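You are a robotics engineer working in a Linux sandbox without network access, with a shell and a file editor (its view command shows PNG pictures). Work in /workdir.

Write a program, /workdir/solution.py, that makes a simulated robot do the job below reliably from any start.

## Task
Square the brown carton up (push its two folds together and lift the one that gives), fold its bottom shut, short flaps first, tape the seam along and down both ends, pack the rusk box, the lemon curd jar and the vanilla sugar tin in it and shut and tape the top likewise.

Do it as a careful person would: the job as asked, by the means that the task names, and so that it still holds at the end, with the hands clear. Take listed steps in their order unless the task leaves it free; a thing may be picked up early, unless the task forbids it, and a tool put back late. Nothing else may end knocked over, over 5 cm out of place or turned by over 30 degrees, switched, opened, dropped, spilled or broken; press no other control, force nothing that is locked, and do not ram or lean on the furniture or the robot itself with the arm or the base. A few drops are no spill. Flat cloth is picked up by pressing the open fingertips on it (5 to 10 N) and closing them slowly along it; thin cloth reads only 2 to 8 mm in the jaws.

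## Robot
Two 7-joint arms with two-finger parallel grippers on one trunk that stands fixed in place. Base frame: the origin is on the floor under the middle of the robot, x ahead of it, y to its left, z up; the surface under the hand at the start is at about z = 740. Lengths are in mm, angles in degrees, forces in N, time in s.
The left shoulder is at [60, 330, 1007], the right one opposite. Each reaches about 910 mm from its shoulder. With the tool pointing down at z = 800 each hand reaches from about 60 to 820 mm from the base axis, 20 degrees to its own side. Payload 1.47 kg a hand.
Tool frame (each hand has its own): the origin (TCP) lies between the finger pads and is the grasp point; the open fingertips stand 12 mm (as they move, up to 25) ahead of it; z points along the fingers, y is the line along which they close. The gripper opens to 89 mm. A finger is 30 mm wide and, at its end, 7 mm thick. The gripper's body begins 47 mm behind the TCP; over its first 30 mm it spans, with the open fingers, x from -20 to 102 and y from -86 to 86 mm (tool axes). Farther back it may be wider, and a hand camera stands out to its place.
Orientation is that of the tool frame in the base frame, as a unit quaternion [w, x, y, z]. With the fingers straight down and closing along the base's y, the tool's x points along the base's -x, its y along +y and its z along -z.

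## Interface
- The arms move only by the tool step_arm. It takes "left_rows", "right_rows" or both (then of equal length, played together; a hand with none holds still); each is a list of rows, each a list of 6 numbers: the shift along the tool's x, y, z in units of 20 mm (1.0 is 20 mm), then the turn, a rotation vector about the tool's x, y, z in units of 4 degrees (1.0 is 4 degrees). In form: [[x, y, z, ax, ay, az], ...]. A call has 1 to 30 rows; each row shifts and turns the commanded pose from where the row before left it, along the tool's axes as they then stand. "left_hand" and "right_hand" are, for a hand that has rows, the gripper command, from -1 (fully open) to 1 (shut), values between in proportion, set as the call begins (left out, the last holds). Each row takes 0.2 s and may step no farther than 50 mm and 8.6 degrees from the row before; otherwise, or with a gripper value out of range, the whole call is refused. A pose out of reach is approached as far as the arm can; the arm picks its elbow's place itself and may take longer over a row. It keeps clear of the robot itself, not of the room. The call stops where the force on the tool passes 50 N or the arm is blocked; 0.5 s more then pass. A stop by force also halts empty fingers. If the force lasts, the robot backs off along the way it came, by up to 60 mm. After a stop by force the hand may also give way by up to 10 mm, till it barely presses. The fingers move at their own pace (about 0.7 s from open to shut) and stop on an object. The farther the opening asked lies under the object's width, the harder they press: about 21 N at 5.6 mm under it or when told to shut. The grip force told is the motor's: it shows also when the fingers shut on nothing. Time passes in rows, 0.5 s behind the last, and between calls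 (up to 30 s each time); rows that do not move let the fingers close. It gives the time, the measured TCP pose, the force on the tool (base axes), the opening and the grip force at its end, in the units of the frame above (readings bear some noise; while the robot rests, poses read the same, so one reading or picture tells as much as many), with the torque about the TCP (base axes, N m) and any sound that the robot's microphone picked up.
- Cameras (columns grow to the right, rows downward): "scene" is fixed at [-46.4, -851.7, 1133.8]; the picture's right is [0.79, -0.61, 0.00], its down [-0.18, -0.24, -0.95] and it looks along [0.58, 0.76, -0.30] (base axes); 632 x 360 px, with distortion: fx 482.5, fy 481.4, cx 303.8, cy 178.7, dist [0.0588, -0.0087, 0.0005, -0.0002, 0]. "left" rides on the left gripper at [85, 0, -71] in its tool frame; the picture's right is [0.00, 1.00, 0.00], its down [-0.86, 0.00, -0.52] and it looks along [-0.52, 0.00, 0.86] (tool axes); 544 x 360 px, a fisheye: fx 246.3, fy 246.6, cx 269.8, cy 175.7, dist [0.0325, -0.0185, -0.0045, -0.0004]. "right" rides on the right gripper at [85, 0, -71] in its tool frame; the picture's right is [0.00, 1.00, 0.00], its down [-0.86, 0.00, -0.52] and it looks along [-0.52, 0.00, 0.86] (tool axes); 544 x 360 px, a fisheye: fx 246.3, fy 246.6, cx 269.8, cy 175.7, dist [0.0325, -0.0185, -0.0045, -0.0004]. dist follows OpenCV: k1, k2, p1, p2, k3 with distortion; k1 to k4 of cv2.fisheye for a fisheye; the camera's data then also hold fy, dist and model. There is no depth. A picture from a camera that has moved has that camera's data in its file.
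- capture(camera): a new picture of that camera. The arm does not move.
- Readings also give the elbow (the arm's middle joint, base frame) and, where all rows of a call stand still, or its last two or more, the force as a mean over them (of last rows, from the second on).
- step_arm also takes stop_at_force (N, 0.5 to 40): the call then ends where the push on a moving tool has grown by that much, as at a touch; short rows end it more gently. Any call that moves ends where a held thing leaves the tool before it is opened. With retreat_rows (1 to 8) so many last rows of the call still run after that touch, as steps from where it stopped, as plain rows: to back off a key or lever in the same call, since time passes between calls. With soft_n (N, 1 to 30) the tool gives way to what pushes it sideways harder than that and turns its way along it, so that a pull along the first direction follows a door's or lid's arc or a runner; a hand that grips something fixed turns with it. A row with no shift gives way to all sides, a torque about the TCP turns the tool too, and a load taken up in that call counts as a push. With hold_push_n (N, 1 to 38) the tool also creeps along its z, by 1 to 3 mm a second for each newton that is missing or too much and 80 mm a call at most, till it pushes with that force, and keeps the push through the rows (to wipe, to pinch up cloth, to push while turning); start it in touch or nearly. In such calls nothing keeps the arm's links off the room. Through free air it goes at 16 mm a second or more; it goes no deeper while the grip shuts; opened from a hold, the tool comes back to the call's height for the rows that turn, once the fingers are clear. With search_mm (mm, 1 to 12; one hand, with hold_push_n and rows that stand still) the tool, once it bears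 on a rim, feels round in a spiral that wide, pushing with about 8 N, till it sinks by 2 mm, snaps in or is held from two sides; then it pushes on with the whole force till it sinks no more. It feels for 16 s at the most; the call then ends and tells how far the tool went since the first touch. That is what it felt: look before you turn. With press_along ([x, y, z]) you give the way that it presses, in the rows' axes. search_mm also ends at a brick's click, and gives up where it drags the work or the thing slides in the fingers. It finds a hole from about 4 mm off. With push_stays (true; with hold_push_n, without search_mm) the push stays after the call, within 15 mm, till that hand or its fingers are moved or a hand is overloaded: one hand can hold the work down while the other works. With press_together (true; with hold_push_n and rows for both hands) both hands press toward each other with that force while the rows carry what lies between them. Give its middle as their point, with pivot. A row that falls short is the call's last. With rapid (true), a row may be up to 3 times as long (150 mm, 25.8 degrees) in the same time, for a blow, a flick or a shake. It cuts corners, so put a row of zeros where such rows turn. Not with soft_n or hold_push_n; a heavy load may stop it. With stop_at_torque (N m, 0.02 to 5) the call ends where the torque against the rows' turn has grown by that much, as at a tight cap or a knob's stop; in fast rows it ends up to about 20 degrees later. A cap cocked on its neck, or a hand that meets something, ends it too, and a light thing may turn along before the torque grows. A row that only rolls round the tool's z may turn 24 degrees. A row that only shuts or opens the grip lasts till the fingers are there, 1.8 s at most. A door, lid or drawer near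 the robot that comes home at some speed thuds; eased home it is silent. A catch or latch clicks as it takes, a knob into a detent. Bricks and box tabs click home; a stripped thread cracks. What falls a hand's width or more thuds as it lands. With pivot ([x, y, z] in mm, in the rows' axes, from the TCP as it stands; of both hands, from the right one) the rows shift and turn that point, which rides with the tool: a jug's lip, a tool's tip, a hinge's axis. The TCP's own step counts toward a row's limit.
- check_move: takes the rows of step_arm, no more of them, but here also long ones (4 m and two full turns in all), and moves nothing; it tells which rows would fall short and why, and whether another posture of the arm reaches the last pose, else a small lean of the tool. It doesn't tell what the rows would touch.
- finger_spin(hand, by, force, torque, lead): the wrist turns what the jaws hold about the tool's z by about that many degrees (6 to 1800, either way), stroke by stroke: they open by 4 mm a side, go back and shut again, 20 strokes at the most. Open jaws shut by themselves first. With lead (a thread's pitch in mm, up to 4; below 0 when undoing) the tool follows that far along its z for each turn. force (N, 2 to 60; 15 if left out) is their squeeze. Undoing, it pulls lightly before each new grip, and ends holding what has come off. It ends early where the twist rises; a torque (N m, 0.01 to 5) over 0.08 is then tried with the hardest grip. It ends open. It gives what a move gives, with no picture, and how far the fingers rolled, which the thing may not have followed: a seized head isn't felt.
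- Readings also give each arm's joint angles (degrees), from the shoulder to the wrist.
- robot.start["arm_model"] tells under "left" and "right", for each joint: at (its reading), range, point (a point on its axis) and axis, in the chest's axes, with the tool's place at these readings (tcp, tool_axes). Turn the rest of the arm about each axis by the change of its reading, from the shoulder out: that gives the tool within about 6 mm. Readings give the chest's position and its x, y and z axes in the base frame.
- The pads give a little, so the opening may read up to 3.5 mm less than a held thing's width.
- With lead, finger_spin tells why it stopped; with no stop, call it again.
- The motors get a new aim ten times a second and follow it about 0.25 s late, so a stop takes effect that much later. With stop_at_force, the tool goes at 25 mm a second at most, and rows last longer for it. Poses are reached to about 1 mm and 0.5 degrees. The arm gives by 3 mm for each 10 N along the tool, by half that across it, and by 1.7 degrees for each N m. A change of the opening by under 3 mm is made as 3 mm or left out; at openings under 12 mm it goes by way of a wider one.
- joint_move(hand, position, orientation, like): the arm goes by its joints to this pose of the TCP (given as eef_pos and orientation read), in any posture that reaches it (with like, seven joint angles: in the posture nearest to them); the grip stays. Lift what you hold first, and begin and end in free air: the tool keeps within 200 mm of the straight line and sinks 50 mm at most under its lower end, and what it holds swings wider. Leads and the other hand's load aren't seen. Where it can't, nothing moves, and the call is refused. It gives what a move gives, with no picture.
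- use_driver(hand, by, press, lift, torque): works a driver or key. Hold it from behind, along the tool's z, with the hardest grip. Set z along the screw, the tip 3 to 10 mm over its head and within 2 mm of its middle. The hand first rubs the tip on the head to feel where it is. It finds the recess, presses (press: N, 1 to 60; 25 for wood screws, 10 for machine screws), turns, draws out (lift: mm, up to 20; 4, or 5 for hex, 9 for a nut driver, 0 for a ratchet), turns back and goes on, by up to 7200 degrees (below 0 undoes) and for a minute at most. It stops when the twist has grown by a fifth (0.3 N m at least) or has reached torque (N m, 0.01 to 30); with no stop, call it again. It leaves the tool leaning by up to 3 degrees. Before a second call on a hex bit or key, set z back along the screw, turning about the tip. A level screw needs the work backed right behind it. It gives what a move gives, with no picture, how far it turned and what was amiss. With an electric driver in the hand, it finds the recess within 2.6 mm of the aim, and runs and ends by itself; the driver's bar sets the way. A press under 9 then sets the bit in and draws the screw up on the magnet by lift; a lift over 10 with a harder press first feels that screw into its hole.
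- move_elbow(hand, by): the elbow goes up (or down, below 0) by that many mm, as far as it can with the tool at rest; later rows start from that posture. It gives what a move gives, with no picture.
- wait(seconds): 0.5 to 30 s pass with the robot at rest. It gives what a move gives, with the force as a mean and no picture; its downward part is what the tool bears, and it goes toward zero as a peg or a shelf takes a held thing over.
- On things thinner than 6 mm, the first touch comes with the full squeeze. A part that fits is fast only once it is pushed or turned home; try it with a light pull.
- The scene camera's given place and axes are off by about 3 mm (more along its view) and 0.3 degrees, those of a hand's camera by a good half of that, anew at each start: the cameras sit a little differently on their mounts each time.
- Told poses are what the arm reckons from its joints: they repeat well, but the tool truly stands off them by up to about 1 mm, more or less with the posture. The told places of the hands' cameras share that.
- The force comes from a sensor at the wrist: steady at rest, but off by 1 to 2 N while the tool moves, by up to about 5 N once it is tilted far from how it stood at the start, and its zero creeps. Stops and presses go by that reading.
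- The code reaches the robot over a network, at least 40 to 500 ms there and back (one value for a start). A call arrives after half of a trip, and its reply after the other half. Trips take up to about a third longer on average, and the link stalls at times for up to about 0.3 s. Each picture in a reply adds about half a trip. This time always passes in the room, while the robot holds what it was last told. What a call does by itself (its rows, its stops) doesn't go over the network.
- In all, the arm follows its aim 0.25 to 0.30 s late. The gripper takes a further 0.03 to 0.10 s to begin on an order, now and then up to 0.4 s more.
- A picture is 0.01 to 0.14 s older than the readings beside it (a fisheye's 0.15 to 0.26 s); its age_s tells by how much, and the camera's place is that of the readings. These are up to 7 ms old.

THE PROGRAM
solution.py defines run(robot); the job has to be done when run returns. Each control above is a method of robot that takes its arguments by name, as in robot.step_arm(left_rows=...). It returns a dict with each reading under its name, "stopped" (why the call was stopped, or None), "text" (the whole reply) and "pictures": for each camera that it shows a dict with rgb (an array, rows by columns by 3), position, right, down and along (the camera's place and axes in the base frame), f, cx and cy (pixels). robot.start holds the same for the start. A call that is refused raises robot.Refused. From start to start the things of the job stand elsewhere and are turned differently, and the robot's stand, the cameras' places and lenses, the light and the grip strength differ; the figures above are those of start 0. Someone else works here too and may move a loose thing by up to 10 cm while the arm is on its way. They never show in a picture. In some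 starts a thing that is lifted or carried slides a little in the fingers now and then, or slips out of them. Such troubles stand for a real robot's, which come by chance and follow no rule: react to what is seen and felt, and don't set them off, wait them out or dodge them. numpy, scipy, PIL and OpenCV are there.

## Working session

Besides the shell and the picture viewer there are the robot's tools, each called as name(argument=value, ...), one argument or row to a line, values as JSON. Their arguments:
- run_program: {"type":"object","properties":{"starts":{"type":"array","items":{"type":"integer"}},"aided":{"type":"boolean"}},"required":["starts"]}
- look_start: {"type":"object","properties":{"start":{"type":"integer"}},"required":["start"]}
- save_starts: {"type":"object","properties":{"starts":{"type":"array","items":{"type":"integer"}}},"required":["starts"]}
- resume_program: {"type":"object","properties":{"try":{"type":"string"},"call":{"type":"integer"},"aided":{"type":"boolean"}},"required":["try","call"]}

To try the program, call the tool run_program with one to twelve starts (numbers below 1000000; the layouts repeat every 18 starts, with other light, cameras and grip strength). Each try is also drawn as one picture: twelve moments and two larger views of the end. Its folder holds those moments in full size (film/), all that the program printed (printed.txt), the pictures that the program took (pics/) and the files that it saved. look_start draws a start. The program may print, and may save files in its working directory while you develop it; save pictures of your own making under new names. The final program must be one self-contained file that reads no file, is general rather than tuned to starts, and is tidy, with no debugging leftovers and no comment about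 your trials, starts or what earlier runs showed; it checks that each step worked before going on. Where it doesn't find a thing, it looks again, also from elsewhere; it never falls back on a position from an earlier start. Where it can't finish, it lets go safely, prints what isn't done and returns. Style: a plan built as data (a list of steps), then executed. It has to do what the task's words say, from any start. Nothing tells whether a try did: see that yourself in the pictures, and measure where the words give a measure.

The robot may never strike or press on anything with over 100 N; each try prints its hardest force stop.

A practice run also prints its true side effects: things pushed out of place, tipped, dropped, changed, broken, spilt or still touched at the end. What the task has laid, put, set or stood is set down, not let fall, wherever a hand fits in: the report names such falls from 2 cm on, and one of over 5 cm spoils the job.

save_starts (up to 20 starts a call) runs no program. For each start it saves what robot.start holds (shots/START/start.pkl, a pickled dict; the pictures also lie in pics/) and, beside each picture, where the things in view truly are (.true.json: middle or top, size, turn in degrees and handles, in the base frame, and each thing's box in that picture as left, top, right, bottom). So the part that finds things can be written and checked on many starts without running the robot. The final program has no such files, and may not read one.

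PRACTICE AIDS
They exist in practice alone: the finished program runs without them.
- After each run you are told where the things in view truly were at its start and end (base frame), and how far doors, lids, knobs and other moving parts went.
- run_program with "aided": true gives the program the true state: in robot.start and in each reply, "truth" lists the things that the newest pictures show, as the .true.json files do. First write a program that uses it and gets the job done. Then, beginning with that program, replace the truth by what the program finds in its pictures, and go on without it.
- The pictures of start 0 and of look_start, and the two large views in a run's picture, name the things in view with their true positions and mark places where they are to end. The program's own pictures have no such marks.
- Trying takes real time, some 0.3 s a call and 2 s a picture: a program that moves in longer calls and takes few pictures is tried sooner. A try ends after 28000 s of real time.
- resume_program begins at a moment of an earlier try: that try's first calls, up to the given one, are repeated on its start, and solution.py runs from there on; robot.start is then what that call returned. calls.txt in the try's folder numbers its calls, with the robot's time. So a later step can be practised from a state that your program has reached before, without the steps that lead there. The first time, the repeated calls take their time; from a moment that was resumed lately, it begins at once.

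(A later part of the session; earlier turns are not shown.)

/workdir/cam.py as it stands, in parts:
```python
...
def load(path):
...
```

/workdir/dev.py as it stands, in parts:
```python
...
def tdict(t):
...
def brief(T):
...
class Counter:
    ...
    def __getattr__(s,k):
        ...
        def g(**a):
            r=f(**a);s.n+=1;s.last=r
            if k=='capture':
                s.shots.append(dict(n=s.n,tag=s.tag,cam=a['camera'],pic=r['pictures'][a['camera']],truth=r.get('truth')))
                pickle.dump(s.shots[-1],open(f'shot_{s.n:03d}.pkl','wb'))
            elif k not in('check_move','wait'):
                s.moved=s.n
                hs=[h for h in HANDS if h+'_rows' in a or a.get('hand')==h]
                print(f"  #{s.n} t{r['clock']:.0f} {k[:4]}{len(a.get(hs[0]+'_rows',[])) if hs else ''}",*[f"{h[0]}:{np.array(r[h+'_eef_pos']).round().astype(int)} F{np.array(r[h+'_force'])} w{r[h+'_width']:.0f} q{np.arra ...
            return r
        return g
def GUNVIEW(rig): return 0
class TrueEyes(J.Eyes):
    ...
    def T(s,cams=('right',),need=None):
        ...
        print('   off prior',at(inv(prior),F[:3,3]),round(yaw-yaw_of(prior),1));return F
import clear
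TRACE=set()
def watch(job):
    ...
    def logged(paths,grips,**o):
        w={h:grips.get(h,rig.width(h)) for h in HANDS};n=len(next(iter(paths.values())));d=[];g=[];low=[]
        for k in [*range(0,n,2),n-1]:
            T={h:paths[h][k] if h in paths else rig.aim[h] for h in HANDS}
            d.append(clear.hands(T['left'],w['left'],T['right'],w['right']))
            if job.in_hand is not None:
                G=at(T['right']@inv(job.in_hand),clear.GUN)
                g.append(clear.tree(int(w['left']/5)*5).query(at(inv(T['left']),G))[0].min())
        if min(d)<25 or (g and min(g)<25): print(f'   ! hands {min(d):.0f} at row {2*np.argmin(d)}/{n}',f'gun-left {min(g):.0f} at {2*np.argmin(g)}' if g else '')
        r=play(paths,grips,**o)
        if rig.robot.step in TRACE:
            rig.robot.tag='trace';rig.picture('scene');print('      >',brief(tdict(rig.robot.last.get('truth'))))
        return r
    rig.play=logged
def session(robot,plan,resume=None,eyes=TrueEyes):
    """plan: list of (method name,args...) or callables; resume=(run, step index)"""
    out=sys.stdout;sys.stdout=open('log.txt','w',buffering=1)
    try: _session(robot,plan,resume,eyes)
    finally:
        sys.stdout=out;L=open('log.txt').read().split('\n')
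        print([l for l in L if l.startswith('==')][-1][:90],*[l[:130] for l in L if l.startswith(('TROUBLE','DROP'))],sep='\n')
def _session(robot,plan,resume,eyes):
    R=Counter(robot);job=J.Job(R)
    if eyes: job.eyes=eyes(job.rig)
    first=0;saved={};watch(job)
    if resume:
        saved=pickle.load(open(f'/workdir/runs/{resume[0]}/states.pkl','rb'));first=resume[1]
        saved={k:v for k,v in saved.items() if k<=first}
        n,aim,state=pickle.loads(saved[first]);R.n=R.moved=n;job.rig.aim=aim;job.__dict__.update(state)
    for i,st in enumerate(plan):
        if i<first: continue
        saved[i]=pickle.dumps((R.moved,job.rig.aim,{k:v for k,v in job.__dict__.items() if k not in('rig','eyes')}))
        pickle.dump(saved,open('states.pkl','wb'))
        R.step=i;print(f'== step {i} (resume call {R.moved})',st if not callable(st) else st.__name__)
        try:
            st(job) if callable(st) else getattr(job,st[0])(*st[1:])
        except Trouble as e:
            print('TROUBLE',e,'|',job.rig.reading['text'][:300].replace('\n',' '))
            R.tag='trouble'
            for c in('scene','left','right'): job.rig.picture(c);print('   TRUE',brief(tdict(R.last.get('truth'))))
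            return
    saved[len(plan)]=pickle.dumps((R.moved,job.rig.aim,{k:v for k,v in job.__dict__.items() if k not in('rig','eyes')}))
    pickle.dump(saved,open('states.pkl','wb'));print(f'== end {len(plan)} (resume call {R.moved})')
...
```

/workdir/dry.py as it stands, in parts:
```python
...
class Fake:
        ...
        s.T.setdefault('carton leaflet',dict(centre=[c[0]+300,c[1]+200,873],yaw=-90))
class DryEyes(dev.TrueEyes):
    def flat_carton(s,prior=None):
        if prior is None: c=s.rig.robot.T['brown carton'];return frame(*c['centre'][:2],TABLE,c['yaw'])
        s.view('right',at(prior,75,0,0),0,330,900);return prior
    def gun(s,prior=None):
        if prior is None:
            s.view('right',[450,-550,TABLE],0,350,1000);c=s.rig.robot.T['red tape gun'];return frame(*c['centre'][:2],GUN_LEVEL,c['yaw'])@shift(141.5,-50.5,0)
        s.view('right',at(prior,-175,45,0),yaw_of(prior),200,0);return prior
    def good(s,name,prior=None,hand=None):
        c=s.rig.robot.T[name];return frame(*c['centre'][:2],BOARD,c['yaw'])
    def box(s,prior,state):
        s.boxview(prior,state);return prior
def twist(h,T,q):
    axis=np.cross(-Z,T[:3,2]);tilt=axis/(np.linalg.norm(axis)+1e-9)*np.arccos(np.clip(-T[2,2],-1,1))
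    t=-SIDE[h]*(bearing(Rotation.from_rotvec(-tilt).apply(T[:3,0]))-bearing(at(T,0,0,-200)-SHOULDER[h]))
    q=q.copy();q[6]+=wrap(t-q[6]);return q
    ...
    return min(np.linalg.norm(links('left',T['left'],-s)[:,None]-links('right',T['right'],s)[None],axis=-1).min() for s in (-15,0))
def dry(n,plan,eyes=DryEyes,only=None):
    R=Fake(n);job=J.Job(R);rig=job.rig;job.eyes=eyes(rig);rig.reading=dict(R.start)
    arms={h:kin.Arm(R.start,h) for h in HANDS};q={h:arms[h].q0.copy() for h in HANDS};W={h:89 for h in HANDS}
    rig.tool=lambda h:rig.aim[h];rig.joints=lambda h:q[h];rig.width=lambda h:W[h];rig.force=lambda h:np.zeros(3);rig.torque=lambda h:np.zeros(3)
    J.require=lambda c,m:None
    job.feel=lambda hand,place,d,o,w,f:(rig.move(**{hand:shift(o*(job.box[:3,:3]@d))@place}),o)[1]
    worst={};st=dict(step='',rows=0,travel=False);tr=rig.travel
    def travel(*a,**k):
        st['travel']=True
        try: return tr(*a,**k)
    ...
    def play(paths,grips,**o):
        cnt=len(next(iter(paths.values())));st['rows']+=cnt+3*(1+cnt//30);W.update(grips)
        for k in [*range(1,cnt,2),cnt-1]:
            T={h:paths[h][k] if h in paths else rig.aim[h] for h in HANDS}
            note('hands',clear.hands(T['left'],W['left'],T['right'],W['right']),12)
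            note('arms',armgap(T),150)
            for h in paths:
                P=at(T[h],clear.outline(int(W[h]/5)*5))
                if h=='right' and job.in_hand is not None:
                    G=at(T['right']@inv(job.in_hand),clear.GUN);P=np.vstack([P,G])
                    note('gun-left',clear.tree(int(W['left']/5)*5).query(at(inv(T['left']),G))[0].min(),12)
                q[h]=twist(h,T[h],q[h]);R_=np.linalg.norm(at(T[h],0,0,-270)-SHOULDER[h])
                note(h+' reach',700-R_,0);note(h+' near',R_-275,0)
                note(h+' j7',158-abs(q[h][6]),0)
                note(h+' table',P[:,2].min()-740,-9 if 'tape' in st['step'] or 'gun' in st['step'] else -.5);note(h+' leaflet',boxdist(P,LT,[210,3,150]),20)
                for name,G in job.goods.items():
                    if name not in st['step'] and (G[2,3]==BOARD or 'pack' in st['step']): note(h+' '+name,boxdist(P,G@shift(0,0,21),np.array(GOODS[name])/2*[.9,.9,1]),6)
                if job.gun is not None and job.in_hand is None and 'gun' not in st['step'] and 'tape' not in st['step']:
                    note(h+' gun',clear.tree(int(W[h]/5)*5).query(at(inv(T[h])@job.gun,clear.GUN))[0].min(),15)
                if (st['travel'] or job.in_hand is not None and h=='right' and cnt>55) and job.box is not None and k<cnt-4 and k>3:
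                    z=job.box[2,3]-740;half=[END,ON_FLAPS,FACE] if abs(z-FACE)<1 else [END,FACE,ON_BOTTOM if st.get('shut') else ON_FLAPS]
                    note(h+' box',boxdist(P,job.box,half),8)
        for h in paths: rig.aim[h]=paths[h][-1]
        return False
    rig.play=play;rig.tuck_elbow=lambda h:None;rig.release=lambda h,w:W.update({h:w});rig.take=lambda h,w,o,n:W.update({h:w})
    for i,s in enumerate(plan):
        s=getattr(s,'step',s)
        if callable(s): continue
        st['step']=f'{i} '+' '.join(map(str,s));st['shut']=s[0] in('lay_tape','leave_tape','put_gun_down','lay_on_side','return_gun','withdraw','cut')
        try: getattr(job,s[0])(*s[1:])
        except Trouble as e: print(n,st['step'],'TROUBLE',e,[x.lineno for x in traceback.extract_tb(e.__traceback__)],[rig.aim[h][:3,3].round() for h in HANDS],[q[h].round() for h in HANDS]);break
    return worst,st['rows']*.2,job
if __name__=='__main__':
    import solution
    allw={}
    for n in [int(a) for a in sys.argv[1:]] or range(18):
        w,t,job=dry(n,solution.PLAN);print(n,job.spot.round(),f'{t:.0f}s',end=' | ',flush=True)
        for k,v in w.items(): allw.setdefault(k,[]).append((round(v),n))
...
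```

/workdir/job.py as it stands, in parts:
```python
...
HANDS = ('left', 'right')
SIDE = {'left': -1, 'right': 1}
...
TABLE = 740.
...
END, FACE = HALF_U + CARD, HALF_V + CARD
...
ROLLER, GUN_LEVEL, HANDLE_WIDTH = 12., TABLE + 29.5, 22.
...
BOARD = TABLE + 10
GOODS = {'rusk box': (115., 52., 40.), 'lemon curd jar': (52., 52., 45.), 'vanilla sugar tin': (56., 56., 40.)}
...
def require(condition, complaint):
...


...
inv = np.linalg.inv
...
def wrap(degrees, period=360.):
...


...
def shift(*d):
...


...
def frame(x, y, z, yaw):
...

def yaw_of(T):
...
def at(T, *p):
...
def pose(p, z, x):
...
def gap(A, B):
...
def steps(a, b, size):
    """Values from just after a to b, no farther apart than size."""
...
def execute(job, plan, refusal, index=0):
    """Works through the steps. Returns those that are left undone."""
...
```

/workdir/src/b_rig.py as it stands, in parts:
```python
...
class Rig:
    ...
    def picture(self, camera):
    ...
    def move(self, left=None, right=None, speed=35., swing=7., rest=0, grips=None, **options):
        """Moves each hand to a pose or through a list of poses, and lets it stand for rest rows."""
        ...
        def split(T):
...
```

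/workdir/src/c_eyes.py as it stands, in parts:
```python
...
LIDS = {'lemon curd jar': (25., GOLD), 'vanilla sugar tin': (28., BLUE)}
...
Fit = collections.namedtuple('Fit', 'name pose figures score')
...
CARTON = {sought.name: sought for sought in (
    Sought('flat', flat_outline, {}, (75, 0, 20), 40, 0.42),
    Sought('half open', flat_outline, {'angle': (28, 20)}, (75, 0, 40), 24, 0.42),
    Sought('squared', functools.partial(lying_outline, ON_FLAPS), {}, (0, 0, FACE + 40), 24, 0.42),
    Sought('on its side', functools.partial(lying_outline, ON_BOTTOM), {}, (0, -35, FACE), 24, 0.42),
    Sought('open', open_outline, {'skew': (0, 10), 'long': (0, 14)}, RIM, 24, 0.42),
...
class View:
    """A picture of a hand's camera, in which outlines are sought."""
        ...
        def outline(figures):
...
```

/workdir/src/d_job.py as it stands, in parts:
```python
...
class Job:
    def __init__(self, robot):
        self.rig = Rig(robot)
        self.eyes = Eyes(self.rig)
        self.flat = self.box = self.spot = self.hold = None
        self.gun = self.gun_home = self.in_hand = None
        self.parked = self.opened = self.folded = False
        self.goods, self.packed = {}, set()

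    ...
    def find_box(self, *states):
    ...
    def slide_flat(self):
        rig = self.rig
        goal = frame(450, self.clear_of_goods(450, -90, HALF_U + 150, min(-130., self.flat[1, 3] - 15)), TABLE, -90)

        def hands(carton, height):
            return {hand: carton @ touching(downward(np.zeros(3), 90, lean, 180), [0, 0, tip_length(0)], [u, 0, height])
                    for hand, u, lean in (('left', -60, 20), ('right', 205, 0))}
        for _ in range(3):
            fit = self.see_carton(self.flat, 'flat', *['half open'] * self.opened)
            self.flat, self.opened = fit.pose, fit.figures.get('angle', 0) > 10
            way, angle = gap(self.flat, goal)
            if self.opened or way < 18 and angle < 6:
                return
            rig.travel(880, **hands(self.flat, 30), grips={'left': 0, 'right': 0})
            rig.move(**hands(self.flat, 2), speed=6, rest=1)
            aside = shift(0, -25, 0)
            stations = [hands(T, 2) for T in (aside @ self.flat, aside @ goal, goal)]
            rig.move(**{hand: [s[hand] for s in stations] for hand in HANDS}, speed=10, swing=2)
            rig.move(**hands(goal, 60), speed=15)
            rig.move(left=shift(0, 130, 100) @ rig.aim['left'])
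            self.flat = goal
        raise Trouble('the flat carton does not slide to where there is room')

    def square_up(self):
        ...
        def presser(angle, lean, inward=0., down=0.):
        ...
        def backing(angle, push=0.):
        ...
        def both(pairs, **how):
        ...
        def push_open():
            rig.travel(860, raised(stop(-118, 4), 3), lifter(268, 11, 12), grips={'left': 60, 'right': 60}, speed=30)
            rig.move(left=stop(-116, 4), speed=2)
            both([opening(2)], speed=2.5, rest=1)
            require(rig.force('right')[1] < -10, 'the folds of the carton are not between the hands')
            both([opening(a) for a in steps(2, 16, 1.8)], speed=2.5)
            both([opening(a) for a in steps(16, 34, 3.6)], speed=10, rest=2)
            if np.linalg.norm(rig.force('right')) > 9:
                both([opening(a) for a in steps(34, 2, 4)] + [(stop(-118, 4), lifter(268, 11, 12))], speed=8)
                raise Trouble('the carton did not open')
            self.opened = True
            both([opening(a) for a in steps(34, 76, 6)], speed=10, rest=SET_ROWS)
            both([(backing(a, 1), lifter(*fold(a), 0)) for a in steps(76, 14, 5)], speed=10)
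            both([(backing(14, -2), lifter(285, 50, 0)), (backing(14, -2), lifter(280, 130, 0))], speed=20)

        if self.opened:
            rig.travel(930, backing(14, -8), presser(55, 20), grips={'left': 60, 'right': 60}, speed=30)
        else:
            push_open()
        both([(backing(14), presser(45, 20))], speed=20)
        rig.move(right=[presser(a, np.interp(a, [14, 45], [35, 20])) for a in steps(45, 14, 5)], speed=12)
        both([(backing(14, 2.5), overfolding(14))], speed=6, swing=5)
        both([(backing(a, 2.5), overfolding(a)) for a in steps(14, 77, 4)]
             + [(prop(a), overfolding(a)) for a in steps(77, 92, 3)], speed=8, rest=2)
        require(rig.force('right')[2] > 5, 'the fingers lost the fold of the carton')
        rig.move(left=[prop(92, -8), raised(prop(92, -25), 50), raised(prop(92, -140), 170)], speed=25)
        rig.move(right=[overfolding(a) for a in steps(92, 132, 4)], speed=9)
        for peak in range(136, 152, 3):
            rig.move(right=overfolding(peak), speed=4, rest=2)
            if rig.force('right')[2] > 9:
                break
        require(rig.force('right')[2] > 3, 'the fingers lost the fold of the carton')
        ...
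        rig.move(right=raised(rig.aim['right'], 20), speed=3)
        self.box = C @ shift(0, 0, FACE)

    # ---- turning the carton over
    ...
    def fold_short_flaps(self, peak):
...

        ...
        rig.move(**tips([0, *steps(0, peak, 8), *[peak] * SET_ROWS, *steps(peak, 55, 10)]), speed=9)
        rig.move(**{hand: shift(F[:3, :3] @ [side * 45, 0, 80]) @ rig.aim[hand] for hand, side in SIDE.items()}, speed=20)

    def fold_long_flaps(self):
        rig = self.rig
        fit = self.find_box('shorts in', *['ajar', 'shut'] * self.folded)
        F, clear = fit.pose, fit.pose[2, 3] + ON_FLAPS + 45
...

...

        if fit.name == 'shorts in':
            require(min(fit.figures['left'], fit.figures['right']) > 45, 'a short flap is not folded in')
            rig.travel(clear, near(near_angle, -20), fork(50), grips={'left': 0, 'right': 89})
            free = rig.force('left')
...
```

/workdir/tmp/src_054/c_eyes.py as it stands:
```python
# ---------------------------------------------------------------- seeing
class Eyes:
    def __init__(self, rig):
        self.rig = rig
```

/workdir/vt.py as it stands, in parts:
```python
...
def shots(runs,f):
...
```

```bash
cd /workdir; python - <<'E'
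p='/workdir/src/d_job.py';s=open(p).read()
s=s.replace("""        self.box = C @ shift(0, 0, FACE)
""","""        self.box = C @ shift(-10, 0, FACE)
        self.find_box('squared')
""")
s=s.replace("""            self.flat, self.opened = fit.pose, fit.figures.get('angle', 0) > 10
            way, angle = gap(self.flat, goal)
            if self.opened or way""","""            self.flat, self.opened = fit.pose, fit.figures.get('angle', 0)
            way, angle = gap(self.flat, goal)
            if self.opened > 10 or way""")
s=s.replace("*['half open'] * self.opened)","*['half open'] * (self.opened > 0))")
s=s.replace("            self.opened = True\n","            self.opened = 33\n")
s=s.replace("""        if self.opened:
            rig.travel(930, backing(14, -8), presser(55, 20),""","""        if self.opened > 10:
            rig.travel(950, backing(14, -8), presser(self.opened + 12, 20),""")
s=s.replace("""        both([(backing(14), presser(45, 20))], speed=20)
        rig.move(right=[presser(a, np.interp(a, [14, 45], [35, 20])) for a in steps(45, 14, 5)], speed=12)""","""        above = self.opened + 12
        both([(backing(14), presser(above, 20))], speed=20)
        rig.move(right=[presser(a, np.interp(a, [14, 45], [35, 20])) for a in steps(above, 14, 5)], speed=12)""")
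s=s.replace("self.parked = self.opened = self.folded = False","self.opened, self.parked, self.folded = 0, False, False")
s=s.replace("""            require(min(fit.figures['left'], fit.figures['right']) > 45, 'a short flap is not folded in')
""","")
s=s.replace("""for hand, side in SIDE.items()}, speed=20)

    def fold_long""","""for hand, side in SIDE.items()}, speed=20)
        angles = self.find_box('shorts in').figures
        require(min(angles['left'], angles['right']) > 48, 'a short flap is not folded in')

    def fold_long""")
open(p,'w').write(s)
p='/workdir/src/c_eyes.py';s=open(p).read()
s=s.replace("{'angle': (28, 20)}, (75, 0, 40)","{'angle': (38, 32)}, (75, 0, 40)")
open(p,'w').write(s)
p='/workdir/dev.py';s=open(p).read()
a=s.index("def GUNVIEW");b=s.index("import clear")
s=s[:a]+'''def true_pose(name,T,fit):
    if name in GOODS: c=T.get(name);return c and frame(*c['centre'][:2],c['centre'][2]-GOODS[name][2]/2,c['yaw'])
    if 'gun' in name: c=T.get('red tape gun');return c and frame(*c['centre'][:2],GUN_LEVEL,c['yaw'])@shift(141.5,-50.5*(-1 if 'up' in name else 1),0)
    c=T.get('brown carton')
    if not c or name=='tape': return None
    F=frame(*c['centre'][:2],fit.pose[2,3],-97+wrap(c['yaw']+97,180))
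    return min((F@shift(0,d,0) for d in (76.6,-76.6)),key=lambda A:gap(A,fit.pose)[0]) if 45<c['tilt']<135 else F
def spy(R):
    find=J.View.find
    def logged(s,sought,guess,reach,swing):
        t0=time.process_time();f=find(s,sought,guess,reach,swing);T=tdict(R.shots[-1]['truth']);true=true_pose(f.name,T,f);e=''
        if true is not None: e=f"err {np.r_[at(inv(true),f.pose[:3,3])[:2],0 if f.name in LIDS else wrap(yaw_of(f.pose)-yaw_of(true),180 if f.name in GOODS else 360)]}"
        fl=' '.join(w for w in brief(T).split() if '=' in w and (w.startswith('lw') or w[1:3]==('Bf' if f.pose[2,3]>830 else 'tf'))) if f.name in CARTON and f.figures else ''
        print(f"   SEE#{R.shots[-1]['n']} {f.name} {f.score:.2f} {f.pose[:3,3].round().astype(int)} {yaw_of(f.pose):.0f} {e}",*[f'{k}={v:.0f}' for k,v in f.figures.items()],'|',fl,f'{time.process_time()-t0:.1f}s')
        with open('finds.pkl','ab') as o: pickle.dump((R.shots[-1]['n'],sought.name,sought.outline.args if hasattr(sought.outline,'args') else (),guess,reach,swing,tuple(f)),o)
        return f
    J.View.find=logged
'''+s[b:]
a=s.index("def session(")
s=s[:a]+'''def session(robot,plan=None,resume=None,stop=None,most=8):
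    """resume=(run, k): k-th executed step of that run"""
    out=sys.stdout;sys.stdout=open('log.txt','w',buffering=1)
    try: _session(robot,plan or J.PLAN,resume,stop,most)
    finally:
        sys.stdout=out;L=open('log.txt').read().split('\\n')
        print([l for l in L if l.startswith('==')][-1][:90],*[l[:130] for l in L if l.startswith(('Could','While'))],sep='\\n')
class Stop(Exception): pass
def _session(robot,plan,resume,stop,most):
    R=Counter(robot);job=J.Job(R);first=0;saved=[];watch(job);spy(R);fails=[0]
    if resume:
        saved=pickle.load(open(f'/workdir/runs/{resume[0]}/states.pkl','rb'))[:resume[1]+1]
        first,n,aim,holds,state=pickle.loads(saved.pop());R.n=R.moved=n;job.rig.aim=aim;job.rig.holds=holds;job.__dict__.update(state)
    def wrapped(i,st):
        def act(job,*a):
            saved.append(pickle.dumps((i,R.moved,job.rig.aim,job.rig.holds,{k:v for k,v in job.__dict__.items() if k not in('rig','eyes')})))
            pickle.dump(saved,open('states.pkl','wb'));R.step=i;R.tag=f'{i} {st.action.__name__}'
            print(f'== step {i} k{len(saved)-1} (resume call {R.moved})',st.what)
            if i==stop or fails[0]>=most: raise Stop
            try: st.action(job,*a)
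            except Trouble as e:
                fails[0]+=1;print('TROUBLE',e,'|',[x.lineno for x in __import__('traceback').extract_tb(e.__traceback__)][1:],job.rig.reading['text'][-150:].replace('\\n',' '));R.tag='trouble'
                for c in('scene','right'): R.capture(camera=c);T=tdict(R.last.get('truth'));print('   TRUE',brief(T),*[f"{k}:{T[k]['centre']}{T[k]['yaw']},{T[k].get('tilt')}" for k in(*GOODS,'red tape gun') if k in T])
                raise
        return st._replace(action=act)
    try: print('== end; undone',len(J.execute(job,[wrapped(i,st) for i,st in enumerate(plan)],robot.Refused,first)))
    except Stop: pass
'''
s=s.replace("if rig.robot.step in TRACE:\n            rig.robot.tag='trace';rig.picture('scene')","if rig.robot.step in TRACE:\n            rig.robot.capture(camera='scene')")
s=s.replace("s.shots.append(dict(n=s.n,","s.shots=s.shots[-1:];s.shots.append(dict(tool={h:(r[h+'_eef_pos'],r[h+'_orientation']) for h in HANDS if h+'_eef_pos' in r},n=s.n,")
open(p,'w').write(s)
E
./build.sh; cat > solution.py <<'E'
import sys; sys.path.insert(0,'/workdir')
from dev import *
def run(robot): session(robot)
E
python - <<'E'
import re
p='/workdir/dry.py';s=open(p).read()
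a=s.index("class DryEyes");b=s.index("def twist")
s=s[:a]+'''class DryView:
    def __init__(s,job): s.job=job
    def find(s,sought,guess,reach,swing):
        job=s.job;T=job.rig.robot.T;n=sought.name;pose=guess;score=1;fig={k:v[0] for k,v in sought.figures.items()}
        if n in GOODS:
            c=T[n];pose=frame(*c['centre'][:2],BOARD,c['yaw'])
            if reach==170 and job.last_packed==n: pose=guess
        elif n=='flat' and job.flat is None: c=T['brown carton'];pose=frame(*c['centre'][:2],TABLE,c['yaw'])
        elif n=='tape gun' and job.gun is None: c=T['red tape gun'];pose=frame(*c['centre'][:2],GUN_LEVEL,c['yaw'])@shift(141.5,-50.5,0)
        elif n in('upturned tape gun','half open','ajar') or n=='shut' and 'long' in job.now: score=0
        elif n=='spread': score=1 if job.spread else 0
        elif n=='open': score=0 if job.spread else 1.1
        return Fit(n,pose,fig,score)
'''+s[b:]
s=s.replace("def dry(n,plan,eyes=DryEyes,only=None):\n    R=Fake(n);job=J.Job(R);rig=job.rig;job.eyes=eyes(rig);","""def dry(n,plan,only=None):
    R=Fake(n);job=J.Job(R);rig=job.rig;rig.picture=lambda h:job;J.View=DryView;job.spread=False;job.last_packed=None;bend=job.bend_long_flaps
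    def bent(a,b,c): bend(a,b,c);job.spread=b<-50
    job.bend_long_flaps=bent;""")
s=s.replace("rig.take=lambda h,w,o,n:W.update({h:w})","rig.take=lambda h,w,o,n:(W.update({h:w}),setattr(job,'last_packed',n))")
a=s.index("        s=getattr(s,'step',s)");b=s.index("        except Trouble as e")
s=s[:a]+'''        nm=s.action.__name__;job.now=nm;st['step']=f'{i} {nm} '+' '.join(a for a in s.arguments if isinstance(a,str));st['shut']=nm in('lay_tape','leave_tape','check_tape','return_gun','withdraw') or s.arguments[:1]==('shut',)
        try: s.action(job,*s.arguments)
'''+s[b:]
s=s.replace("    import solution\n","").replace("solution.PLAN","J.PLAN")
s=s.replace("if name not in st['step'] and (G[2,3]==BOARD or 'pack' in st['step'])","if name not in st['step'] and name not in job.packed")
open(p,'w').write(s)
E
timeout 500 python dry.py 0 3 6 9 16 | cut -c1-170
```

```text
0 [ 425. -185.] 684s | 3 [ 425. -170.] 683s | 6 [ 425. -170.] 674s | 9 [ 425. -211.] 679s | 16 [ 425. -292.] 671s | 
0 survey  | right j7 | survey:651 2 [(-11, 0), (-10, 9)]
0 survey  | left j7 | survey:651 2 [(-13, 6), (-8, 3)]
2 slide_flat  | right reach | look:567 2 [(-29, 16), (-1, 0)]
3 square_up  | left table | push_open:831 5 [(-1, 0), (-1, 3), (-1, 6), (-1, 9)]
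3 square_up  | left table | both:827 5 [(-1, 0), (-1, 3), (-1, 6), (-1, 9)]
8 lay_tape  | arms | lay_tape:1039 3 [(128, 16), (144, 9), (149, 0)]
8 lay_tape  | arms | lay_tape:1041 5 [(115, 16), (130, 9), (136, 0), (140, 3)]
8 lay_tape  | arms | lay_tape:1045 5 [(119, 16), (136, 9), (142, 0), (146, 3)]
8 lay_tape  | arms | lay_tape:1046 5 [(120, 16), (138, 9), (144, 0), (148, 3)]
8 lay_tape  | arms | lay_tape:1047 1 [(143, 16)]
8 lay_tape  | arms | lay_tape:1048 1 [(128, 16)]
9 leave_tape  | right table | put_gun_down:756 5 [(-18, 0), (-18, 3), (-18, 6), (-18, 9)]
13 roll on its side open | right near | carry:893 2 [(-7, 3), (-7, 6)]
23 leave_tape  | right table | put_gun_down:756 5 [(-18, 0), (-18, 3), (-18, 6), (-18, 9)]
```

```bash
cd /workdir && ls && wc -l src/*.py dev.py && cat build.sh && cat solution.py && cat lg.sh
```

```text
__pycache__
arms.py
build.sh
cam.py
clear.py
core.py
dev.py
devrig.py
dry.py
job.py
kin.py
lay.py
lg.sh
montage.py
pics
runs
shots
shots.py
solution.py
src
start0
tmp
viz.py
vt.py
  146 src/a_base.py
  194 src/b_rig.py
  269 src/c_eyes.py
  576 src/d_job.py
   61 src/e_plan.py
   90 dev.py
 1336 total
#!/bin/sh
cd /workdir && cat src/[a-z]_*.py > job.py && python -c "import job"
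import sys; sys.path.insert(0,'/workdir')
from dev import *
def run(robot): session(robot)
#!/bin/bash
# lg.sh run_start from to [q] : log of steps
f=$(ls -d /workdir/runs/$1*|head -1)/log.txt
if [ -n "$4" ]; then sed -n "/== step $2 /,/== step $3 /p" $f | cut -c1-220; else sed -n "/== step $2 /,/== step $3 /p" $f | sed 's/q\[[^]]*\]//g; s/ [a-z]*[Bt]f=-\?0//g; s/stopped in row/S/; s/\.0,/,/g' | cut -c1-170; fi
```

```bash
cd /workdir && cat src/a_base.py src/b_rig.py
```

```text
"""Squares up a flat carton, shuts and tapes its bottom, packs it, shuts and tapes its top.

Lengths are in mm, angles in degrees, poses are 4 x 4 matrices in the base frame.
A carton frame has x (called u) along the seam to the robot's right, y (v) away from the robot, z up.
The gun frame lies in the roller's middle, x out of the nose, y to the tape roll, z out of the open side.
"""
import collections
import functools
import itertools
import re

import cv2
import numpy as np
from scipy import ndimage, optimize
from scipy.spatial.transform import Rotation

X, Y, Z = np.eye(3)
HANDS = ('left', 'right')
SIDE = {'left': -1, 'right': 1}
SHOULDER = {'left': np.array([60., 330., 1007.]), 'right': np.array([60., -330., 1007.])}
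WRIST, CAMERA = np.array([0., 0., -270.]), np.array([85., 0., -71.])
TABLE = 740.

HALF_U, HALF_V, CARD = 110., 75., 3.3
END, FACE = HALF_U + CARD, HALF_V + CARD
SHORT_HINGE, LONG_HINGE, FLAP = 45., 50., 76.
ON_FLAPS, ON_BOTTOM = LONG_HINGE + FLAP, LONG_HINGE + CARD

ROLLER, GUN_LEVEL, HANDLE_WIDTH = 12., TABLE + 29.5, 22.
HANDLE = np.array([-196., 33., 0.])
HUB = np.array([-106., 58.5, 0.])
FIRST_LEG, LAST_LEG, TAPE_WIDTH = 60., 70., 48.

BOARD = TABLE + 10
GOODS = {'rusk box': (115., 52., 40.), 'lemon curd jar': (52., 52., 45.), 'vanilla sugar tin': (56., 56., 40.)}


class Trouble(Exception):
    """A step did not come out as it should."""


class Dropped(Trouble):
    """What a hand held has left its fingers."""


def require(condition, complaint):
    if not condition:
        raise Trouble(complaint)


# ---------------------------------------------------------------- poses

inv = np.linalg.inv


def sin(degrees):
    return np.sin(np.radians(degrees))


def cos(degrees):
    return np.cos(np.radians(degrees))


def unit(v):
    return np.asarray(v, float) / np.linalg.norm(v)


def wrap(degrees, period=360.):
    return (degrees + period / 2) % period - period / 2


def bearing(v):
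    return float(np.degrees(np.arctan2(v[1], v[0])))


def toward(degrees):
    return np.array([cos(degrees), sin(degrees), 0.])


def shift(*d):
    T = np.eye(4)
    T[:3, 3] = d if len(d) == 3 else d[0]
    return T


def turn(axis, degrees):
    T = np.eye(4)
    T[:3, :3] = Rotation.from_rotvec(unit(axis) * np.radians(degrees)).as_matrix()
    return T


def frame(x, y, z, yaw):
    return shift(x, y, z) @ turn(Z, yaw)


def yaw_of(T):
    return bearing(T[:3, 0])


def at(T, *p):
    return np.asarray(p if len(p) == 3 else p[0], float) @ T[:3, :3].T + T[:3, 3]


def pose(p, z, x):
    z = unit(z)
    x = unit(x - z * (x @ z))
    T = shift(p)
    T[:3, :3] = np.column_stack([x, np.cross(z, x), z])
    return T


def downward(p, heading, lean=0., lean_to=0.):
    """A tool that points down, its x at the given heading, its body leaning to the bearing lean_to."""
    return shift(p) @ turn(toward(lean_to + 90), lean) @ pose(np.zeros(3), -Z, toward(heading))


def gap(A, B):
    angle = np.degrees(Rotation.from_matrix(A[:3, :3].T @ B[:3, :3]).magnitude())
    return np.linalg.norm(B[:3, 3] - A[:3, 3]), angle


def between(A, B, s):
    T = shift(A[:3, 3] + s * (B[:3, 3] - A[:3, 3]))
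    step = Rotation.from_matrix(A[:3, :3].T @ B[:3, :3]).as_rotvec()
    T[:3, :3] = A[:3, :3] @ Rotation.from_rotvec(s * step).as_matrix()
    return T


def raised(T, by):
    return shift(0, 0, by) @ T


def steps(a, b, size):
    """Values from just after a to b, no farther apart than size."""
    return np.linspace(a, b, int(np.ceil(abs(b - a) / size)) + 1)[1:]


def tip_length(width):
    return float(np.interp(width, [0, 20, 45, 67, 80, 89], [24.6, 25, 23.7, 20, 16, 12.4]))


def touching(T, point, where):
    """T moved so that the given point of the tool lies at where."""
    return shift(np.asarray(where, float) - at(T, point)) @ T


# ---------------------------------------------------------------- the robot

HAND_BALLS = np.array([[0, 0, 0, 30], [0, 45, -45, 40], [0, -45, -45, 40], [5, 0, -90, 55], [-45, 0, -100, 28],
                       [90, 0, -82, 28], [0, 0, -150, 52], [0, 0, -210, 52], [0, 0, -275, 70]], float)


def strain(hand, T):
    """How far a pose lies beyond what the arm reaches with ease; below zero within that."""
    reach = at(T, WRIST) - SHOULDER[hand]
    twist = abs(wrap(yaw_of(T) - bearing(reach)))
    return max(np.linalg.norm(reach) - 690, 270 - np.linalg.norm(reach), 3 * (twist - 148))


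class Rig:
    """Moves the hands along poses and keeps track of what they were last told."""

    def __init__(self, robot):
        self.robot = robot
        self.reading = robot.start
        self.aim = {hand: self.tool(hand) for hand in HANDS}
        self.holds = {}

    def tool(self, hand):
        w, x, y, z = self.reading[hand + '_orientation']
        T = shift(self.reading[hand + '_eef_pos'])
        T[:3, :3] = Rotation.from_quat([x, y, z, w]).as_matrix()
        return T

    def force(self, hand):
        return np.array(self.reading[hand + '_force'])

    def torque(self, hand):
        return np.array(self.reading[hand + '_ft_torque'])

    def width(self, hand):
        return self.reading[hand + '_width']

    def joints(self, hand):
        return np.array(self.reading[hand + '_joint angles'])

    def picture(self, camera):
        self.reading = self.robot.wait(seconds=0.5)
        return self.robot.capture(camera=camera)['pictures'][camera]

    def call(self, **arguments):
        self.reading = self.robot.step_arm(**arguments)

    @staticmethod
    def rows(start, path):
        rows = []
        for T in path:
            step, start = inv(start) @ T, T
            spin = Rotation.from_matrix(step[:3, :3]).as_rotvec(degrees=True)
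            rows.append([float(n) for n in (*(step[:3, 3] / 20), *(spin / 4))])
        return rows

    def play(self, paths, grips, **options):
        """Runs the paths, a pose a row. Tells whether they ended early at a touch."""
        count, done, restarts = len(next(iter(paths.values()))), 0, 0
        while done < count:
            arguments = dict(options)
            for hand, path in paths.items():
                part = path[done:done + 30]
                arguments[hand + '_rows'] = self.rows(self.aim[hand], part)
                self.aim[hand] = part[-1]
                if hand in grips:
                    arguments[hand + '_hand'] = float(np.clip(1 - grips[hand] / 44.4, -1, 1))
            self.call(**arguments)
            why = self.reading['stopped']
            for hand, width in list(self.holds.items()):
                if self.width(hand) < width - 3.5:
                    del self.holds[hand]
                    self.settle(*HANDS)
                    raise Dropped(f'the {hand} hand lost what it held')
            if why:
                self.aim = {hand: self.tool(hand) for hand in HANDS}
                if 'left the tool' in why and restarts < 8:
                    restarts += 1
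                    done = self.rejoin(paths, done, why)
                    continue
                if 'stop_at_force' in options and 'left the tool' not in why:
                    return True
                raise Trouble(why)
            for hand in paths:
                way, angle = gap(self.aim[hand], self.tool(hand))
                if (way > 5 + 0.8 * np.linalg.norm(self.force(hand))
                        or angle > 3 + 3 * np.linalg.norm(self.torque(hand))):
                    self.aim[hand] = self.tool(hand)
                    raise Trouble(f'the {hand} hand fell short by {way:.0f} mm and {angle:.0f} degrees')
            done += 30
        return False

    def rejoin(self, paths, done, why):
        """The row to go on from after a call ended because the fingers came free of something."""
        count = len(next(iter(paths.values())))
        told = re.search(r'row (\d+)', why)
        row = min(done + (int(told.group(1)) if told else 30), count - 1)

        def distance(k):
            return sum(way + 3 * angle for way, angle in (gap(self.aim[h], paths[h][k]) for h in paths))
        return min(range(max(done, row - 4), row + 1), key=distance)

    def paths(self, goals, speed, swing):
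        """Rows that take the hands through their poses in step, by at most speed mm and swing degrees each."""
        ways = {hand: [self.aim[hand]] + (goal if isinstance(goal, list) else [goal]) for hand, goal in goals.items()}
        longest = max(len(way) for way in ways.values())
        paths = {hand: [] for hand in ways}
        for way in ways.values():
            way += [way[-1]] * (longest - len(way))
        for k in range(longest - 1):
            gaps = [gap(way[k], way[k + 1]) for way in ways.values()]
            count = max(1, int(np.ceil(max(max(d / speed, a / swing) for d, a in gaps) - 1e-6)))
            for hand, way in ways.items():
                paths[hand] += [between(way[k], way[k + 1], (i + 1) / count) for i in range(count)]
        return paths

    def move(self, left=None, right=None, speed=35., swing=7., rest=0, grips=None, **options):
        """Moves each hand to a pose or through a list of poses, and lets it stand for rest rows."""
        paths = self.paths({hand: goal for hand, goal in zip(HANDS, (left, right)) if goal is not None}, speed, swing)
        return self.play({hand: path + path[-1:] * rest for hand, path in paths.items()}, grips or {}, **options)

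    def grip(self, **widths):
        self.move(**{hand: self.aim[hand] for hand in widths}, grips=widths)

    def take(self, hand, width, opening, name):
        self.grip(**{hand: opening})
        if abs(self.width(hand) - width) > 4:
            self.release(hand, min(88, max(width, self.width(hand)) + 15))
            raise Trouble(f'the fingers missed the {name}')
        self.holds[hand] = self.width(hand)

    def release(self, hand, width):
        self.holds.pop(hand, None)
        self.call(**{hand + '_rows': [[0.] * 6], hand + '_hand': 1 - width / 44.4})
        self.settle(hand)

    def settle(self, *hands):
        """Takes hands that touch nothing as being where they were told to be."""
        for hand in hands:
            self.aim[hand] = self.tool(hand)

    def route(self, hand, goal, height, detour):
        """Poses that lead up, across at the given height and to the goal, sparing the wrist's last joint.

        The hand does its turning that far out to its own side."""
        def split(T):
            axis = np.cross(-Z, T[:3, 2])
            tilt = axis / (np.linalg.norm(axis) + 1e-9) * np.arccos(np.clip(-T[2, 2], -1, 1))
            heading = bearing(Rotation.from_rotvec(-tilt).apply(T[:3, 0]))
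            outward = bearing(at(T, 0, 0, -200) - SHOULDER[hand])
            return tilt, outward, wrap(heading - outward)

        start = self.aim[hand]
        (tilt0, out0, twist0), (tilt1, out1, twist1) = split(start), split(goal)
        read = -SIDE[hand] * self.joints(hand)[6]
        twist0 = read + wrap(twist0 - read)
        p0, p1 = (np.array([*T[:2, 3], max(T[2, 3], height)]) for T in (start, goal))
        poses = [shift(p0 - start[:3, 3]) @ start]
        for s in np.linspace(0, 1, 7)[0 if detour else 1:]:
            heading = out0 + twist0 + s * (wrap(out1 - out0) + twist1 - twist0)
            T = downward(p0 + s * (p1 - p0) - SIDE[hand] * detour * Y, heading)
            T[:3, :3] = Rotation.from_rotvec(tilt0 + s * (tilt1 - tilt0)).as_matrix() @ T[:3, :3]
            poses.append(T)
        return poses + [shift(p1 - goal[:3, 3]) @ goal] * bool(detour) + [goal]

    def room(self, paths):
        """The least distance between the two hands along the paths."""
        count = len(next(iter(paths.values())))
        left, right = (np.array([at(T, HAND_BALLS[:, :3]) for T in paths.get(hand, [self.aim[hand]] * count)])
                       for hand in HANDS)
        return (np.linalg.norm(left[:, :, None] - right[:, None], axis=-1) - HAND_BALLS[:, 3] - HAND_BALLS[:, 3:]).min()

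    def tuck_elbow(self, hand):
        """Lifts an elbow that has drifted over towards the other arm."""
        along = unit(at(self.tool(hand), WRIST) - SHOULDER[hand])
        up = unit(Z - along * along[2])
        elbow = np.array(self.reading[hand + '_elbow']) - SHOULDER[hand]
        if hand not in self.holds and SIDE[hand] * bearing([elbow @ up, elbow @ np.cross(up, along)]) > 25:
            self.reading = self.robot.move_elbow(hand=hand, by=200)

    def travel(self, height, left=None, right=None, grips=None, speed=45.):
        """Takes the hands through free air, each round the other."""
        goals = {hand: goal for hand, goal in zip(HANDS, (left, right)) if goal is not None}
        wanted = min(15, self.room({hand: [self.aim[hand], goal] for hand, goal in goals.items()}) - 8)
        for detour in (0, 60, 120, 180):
            paths = self.paths({hand: self.route(hand, goal, height, detour) for hand, goal in goals.items()}, speed, 8.4)
            if self.room(paths) > wanted:
                self.play(paths, grips or {})
                for hand in goals:
                    self.tuck_elbow(hand)
                return self.settle(*goals)
        raise Trouble("the hands are in each other's way")
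```

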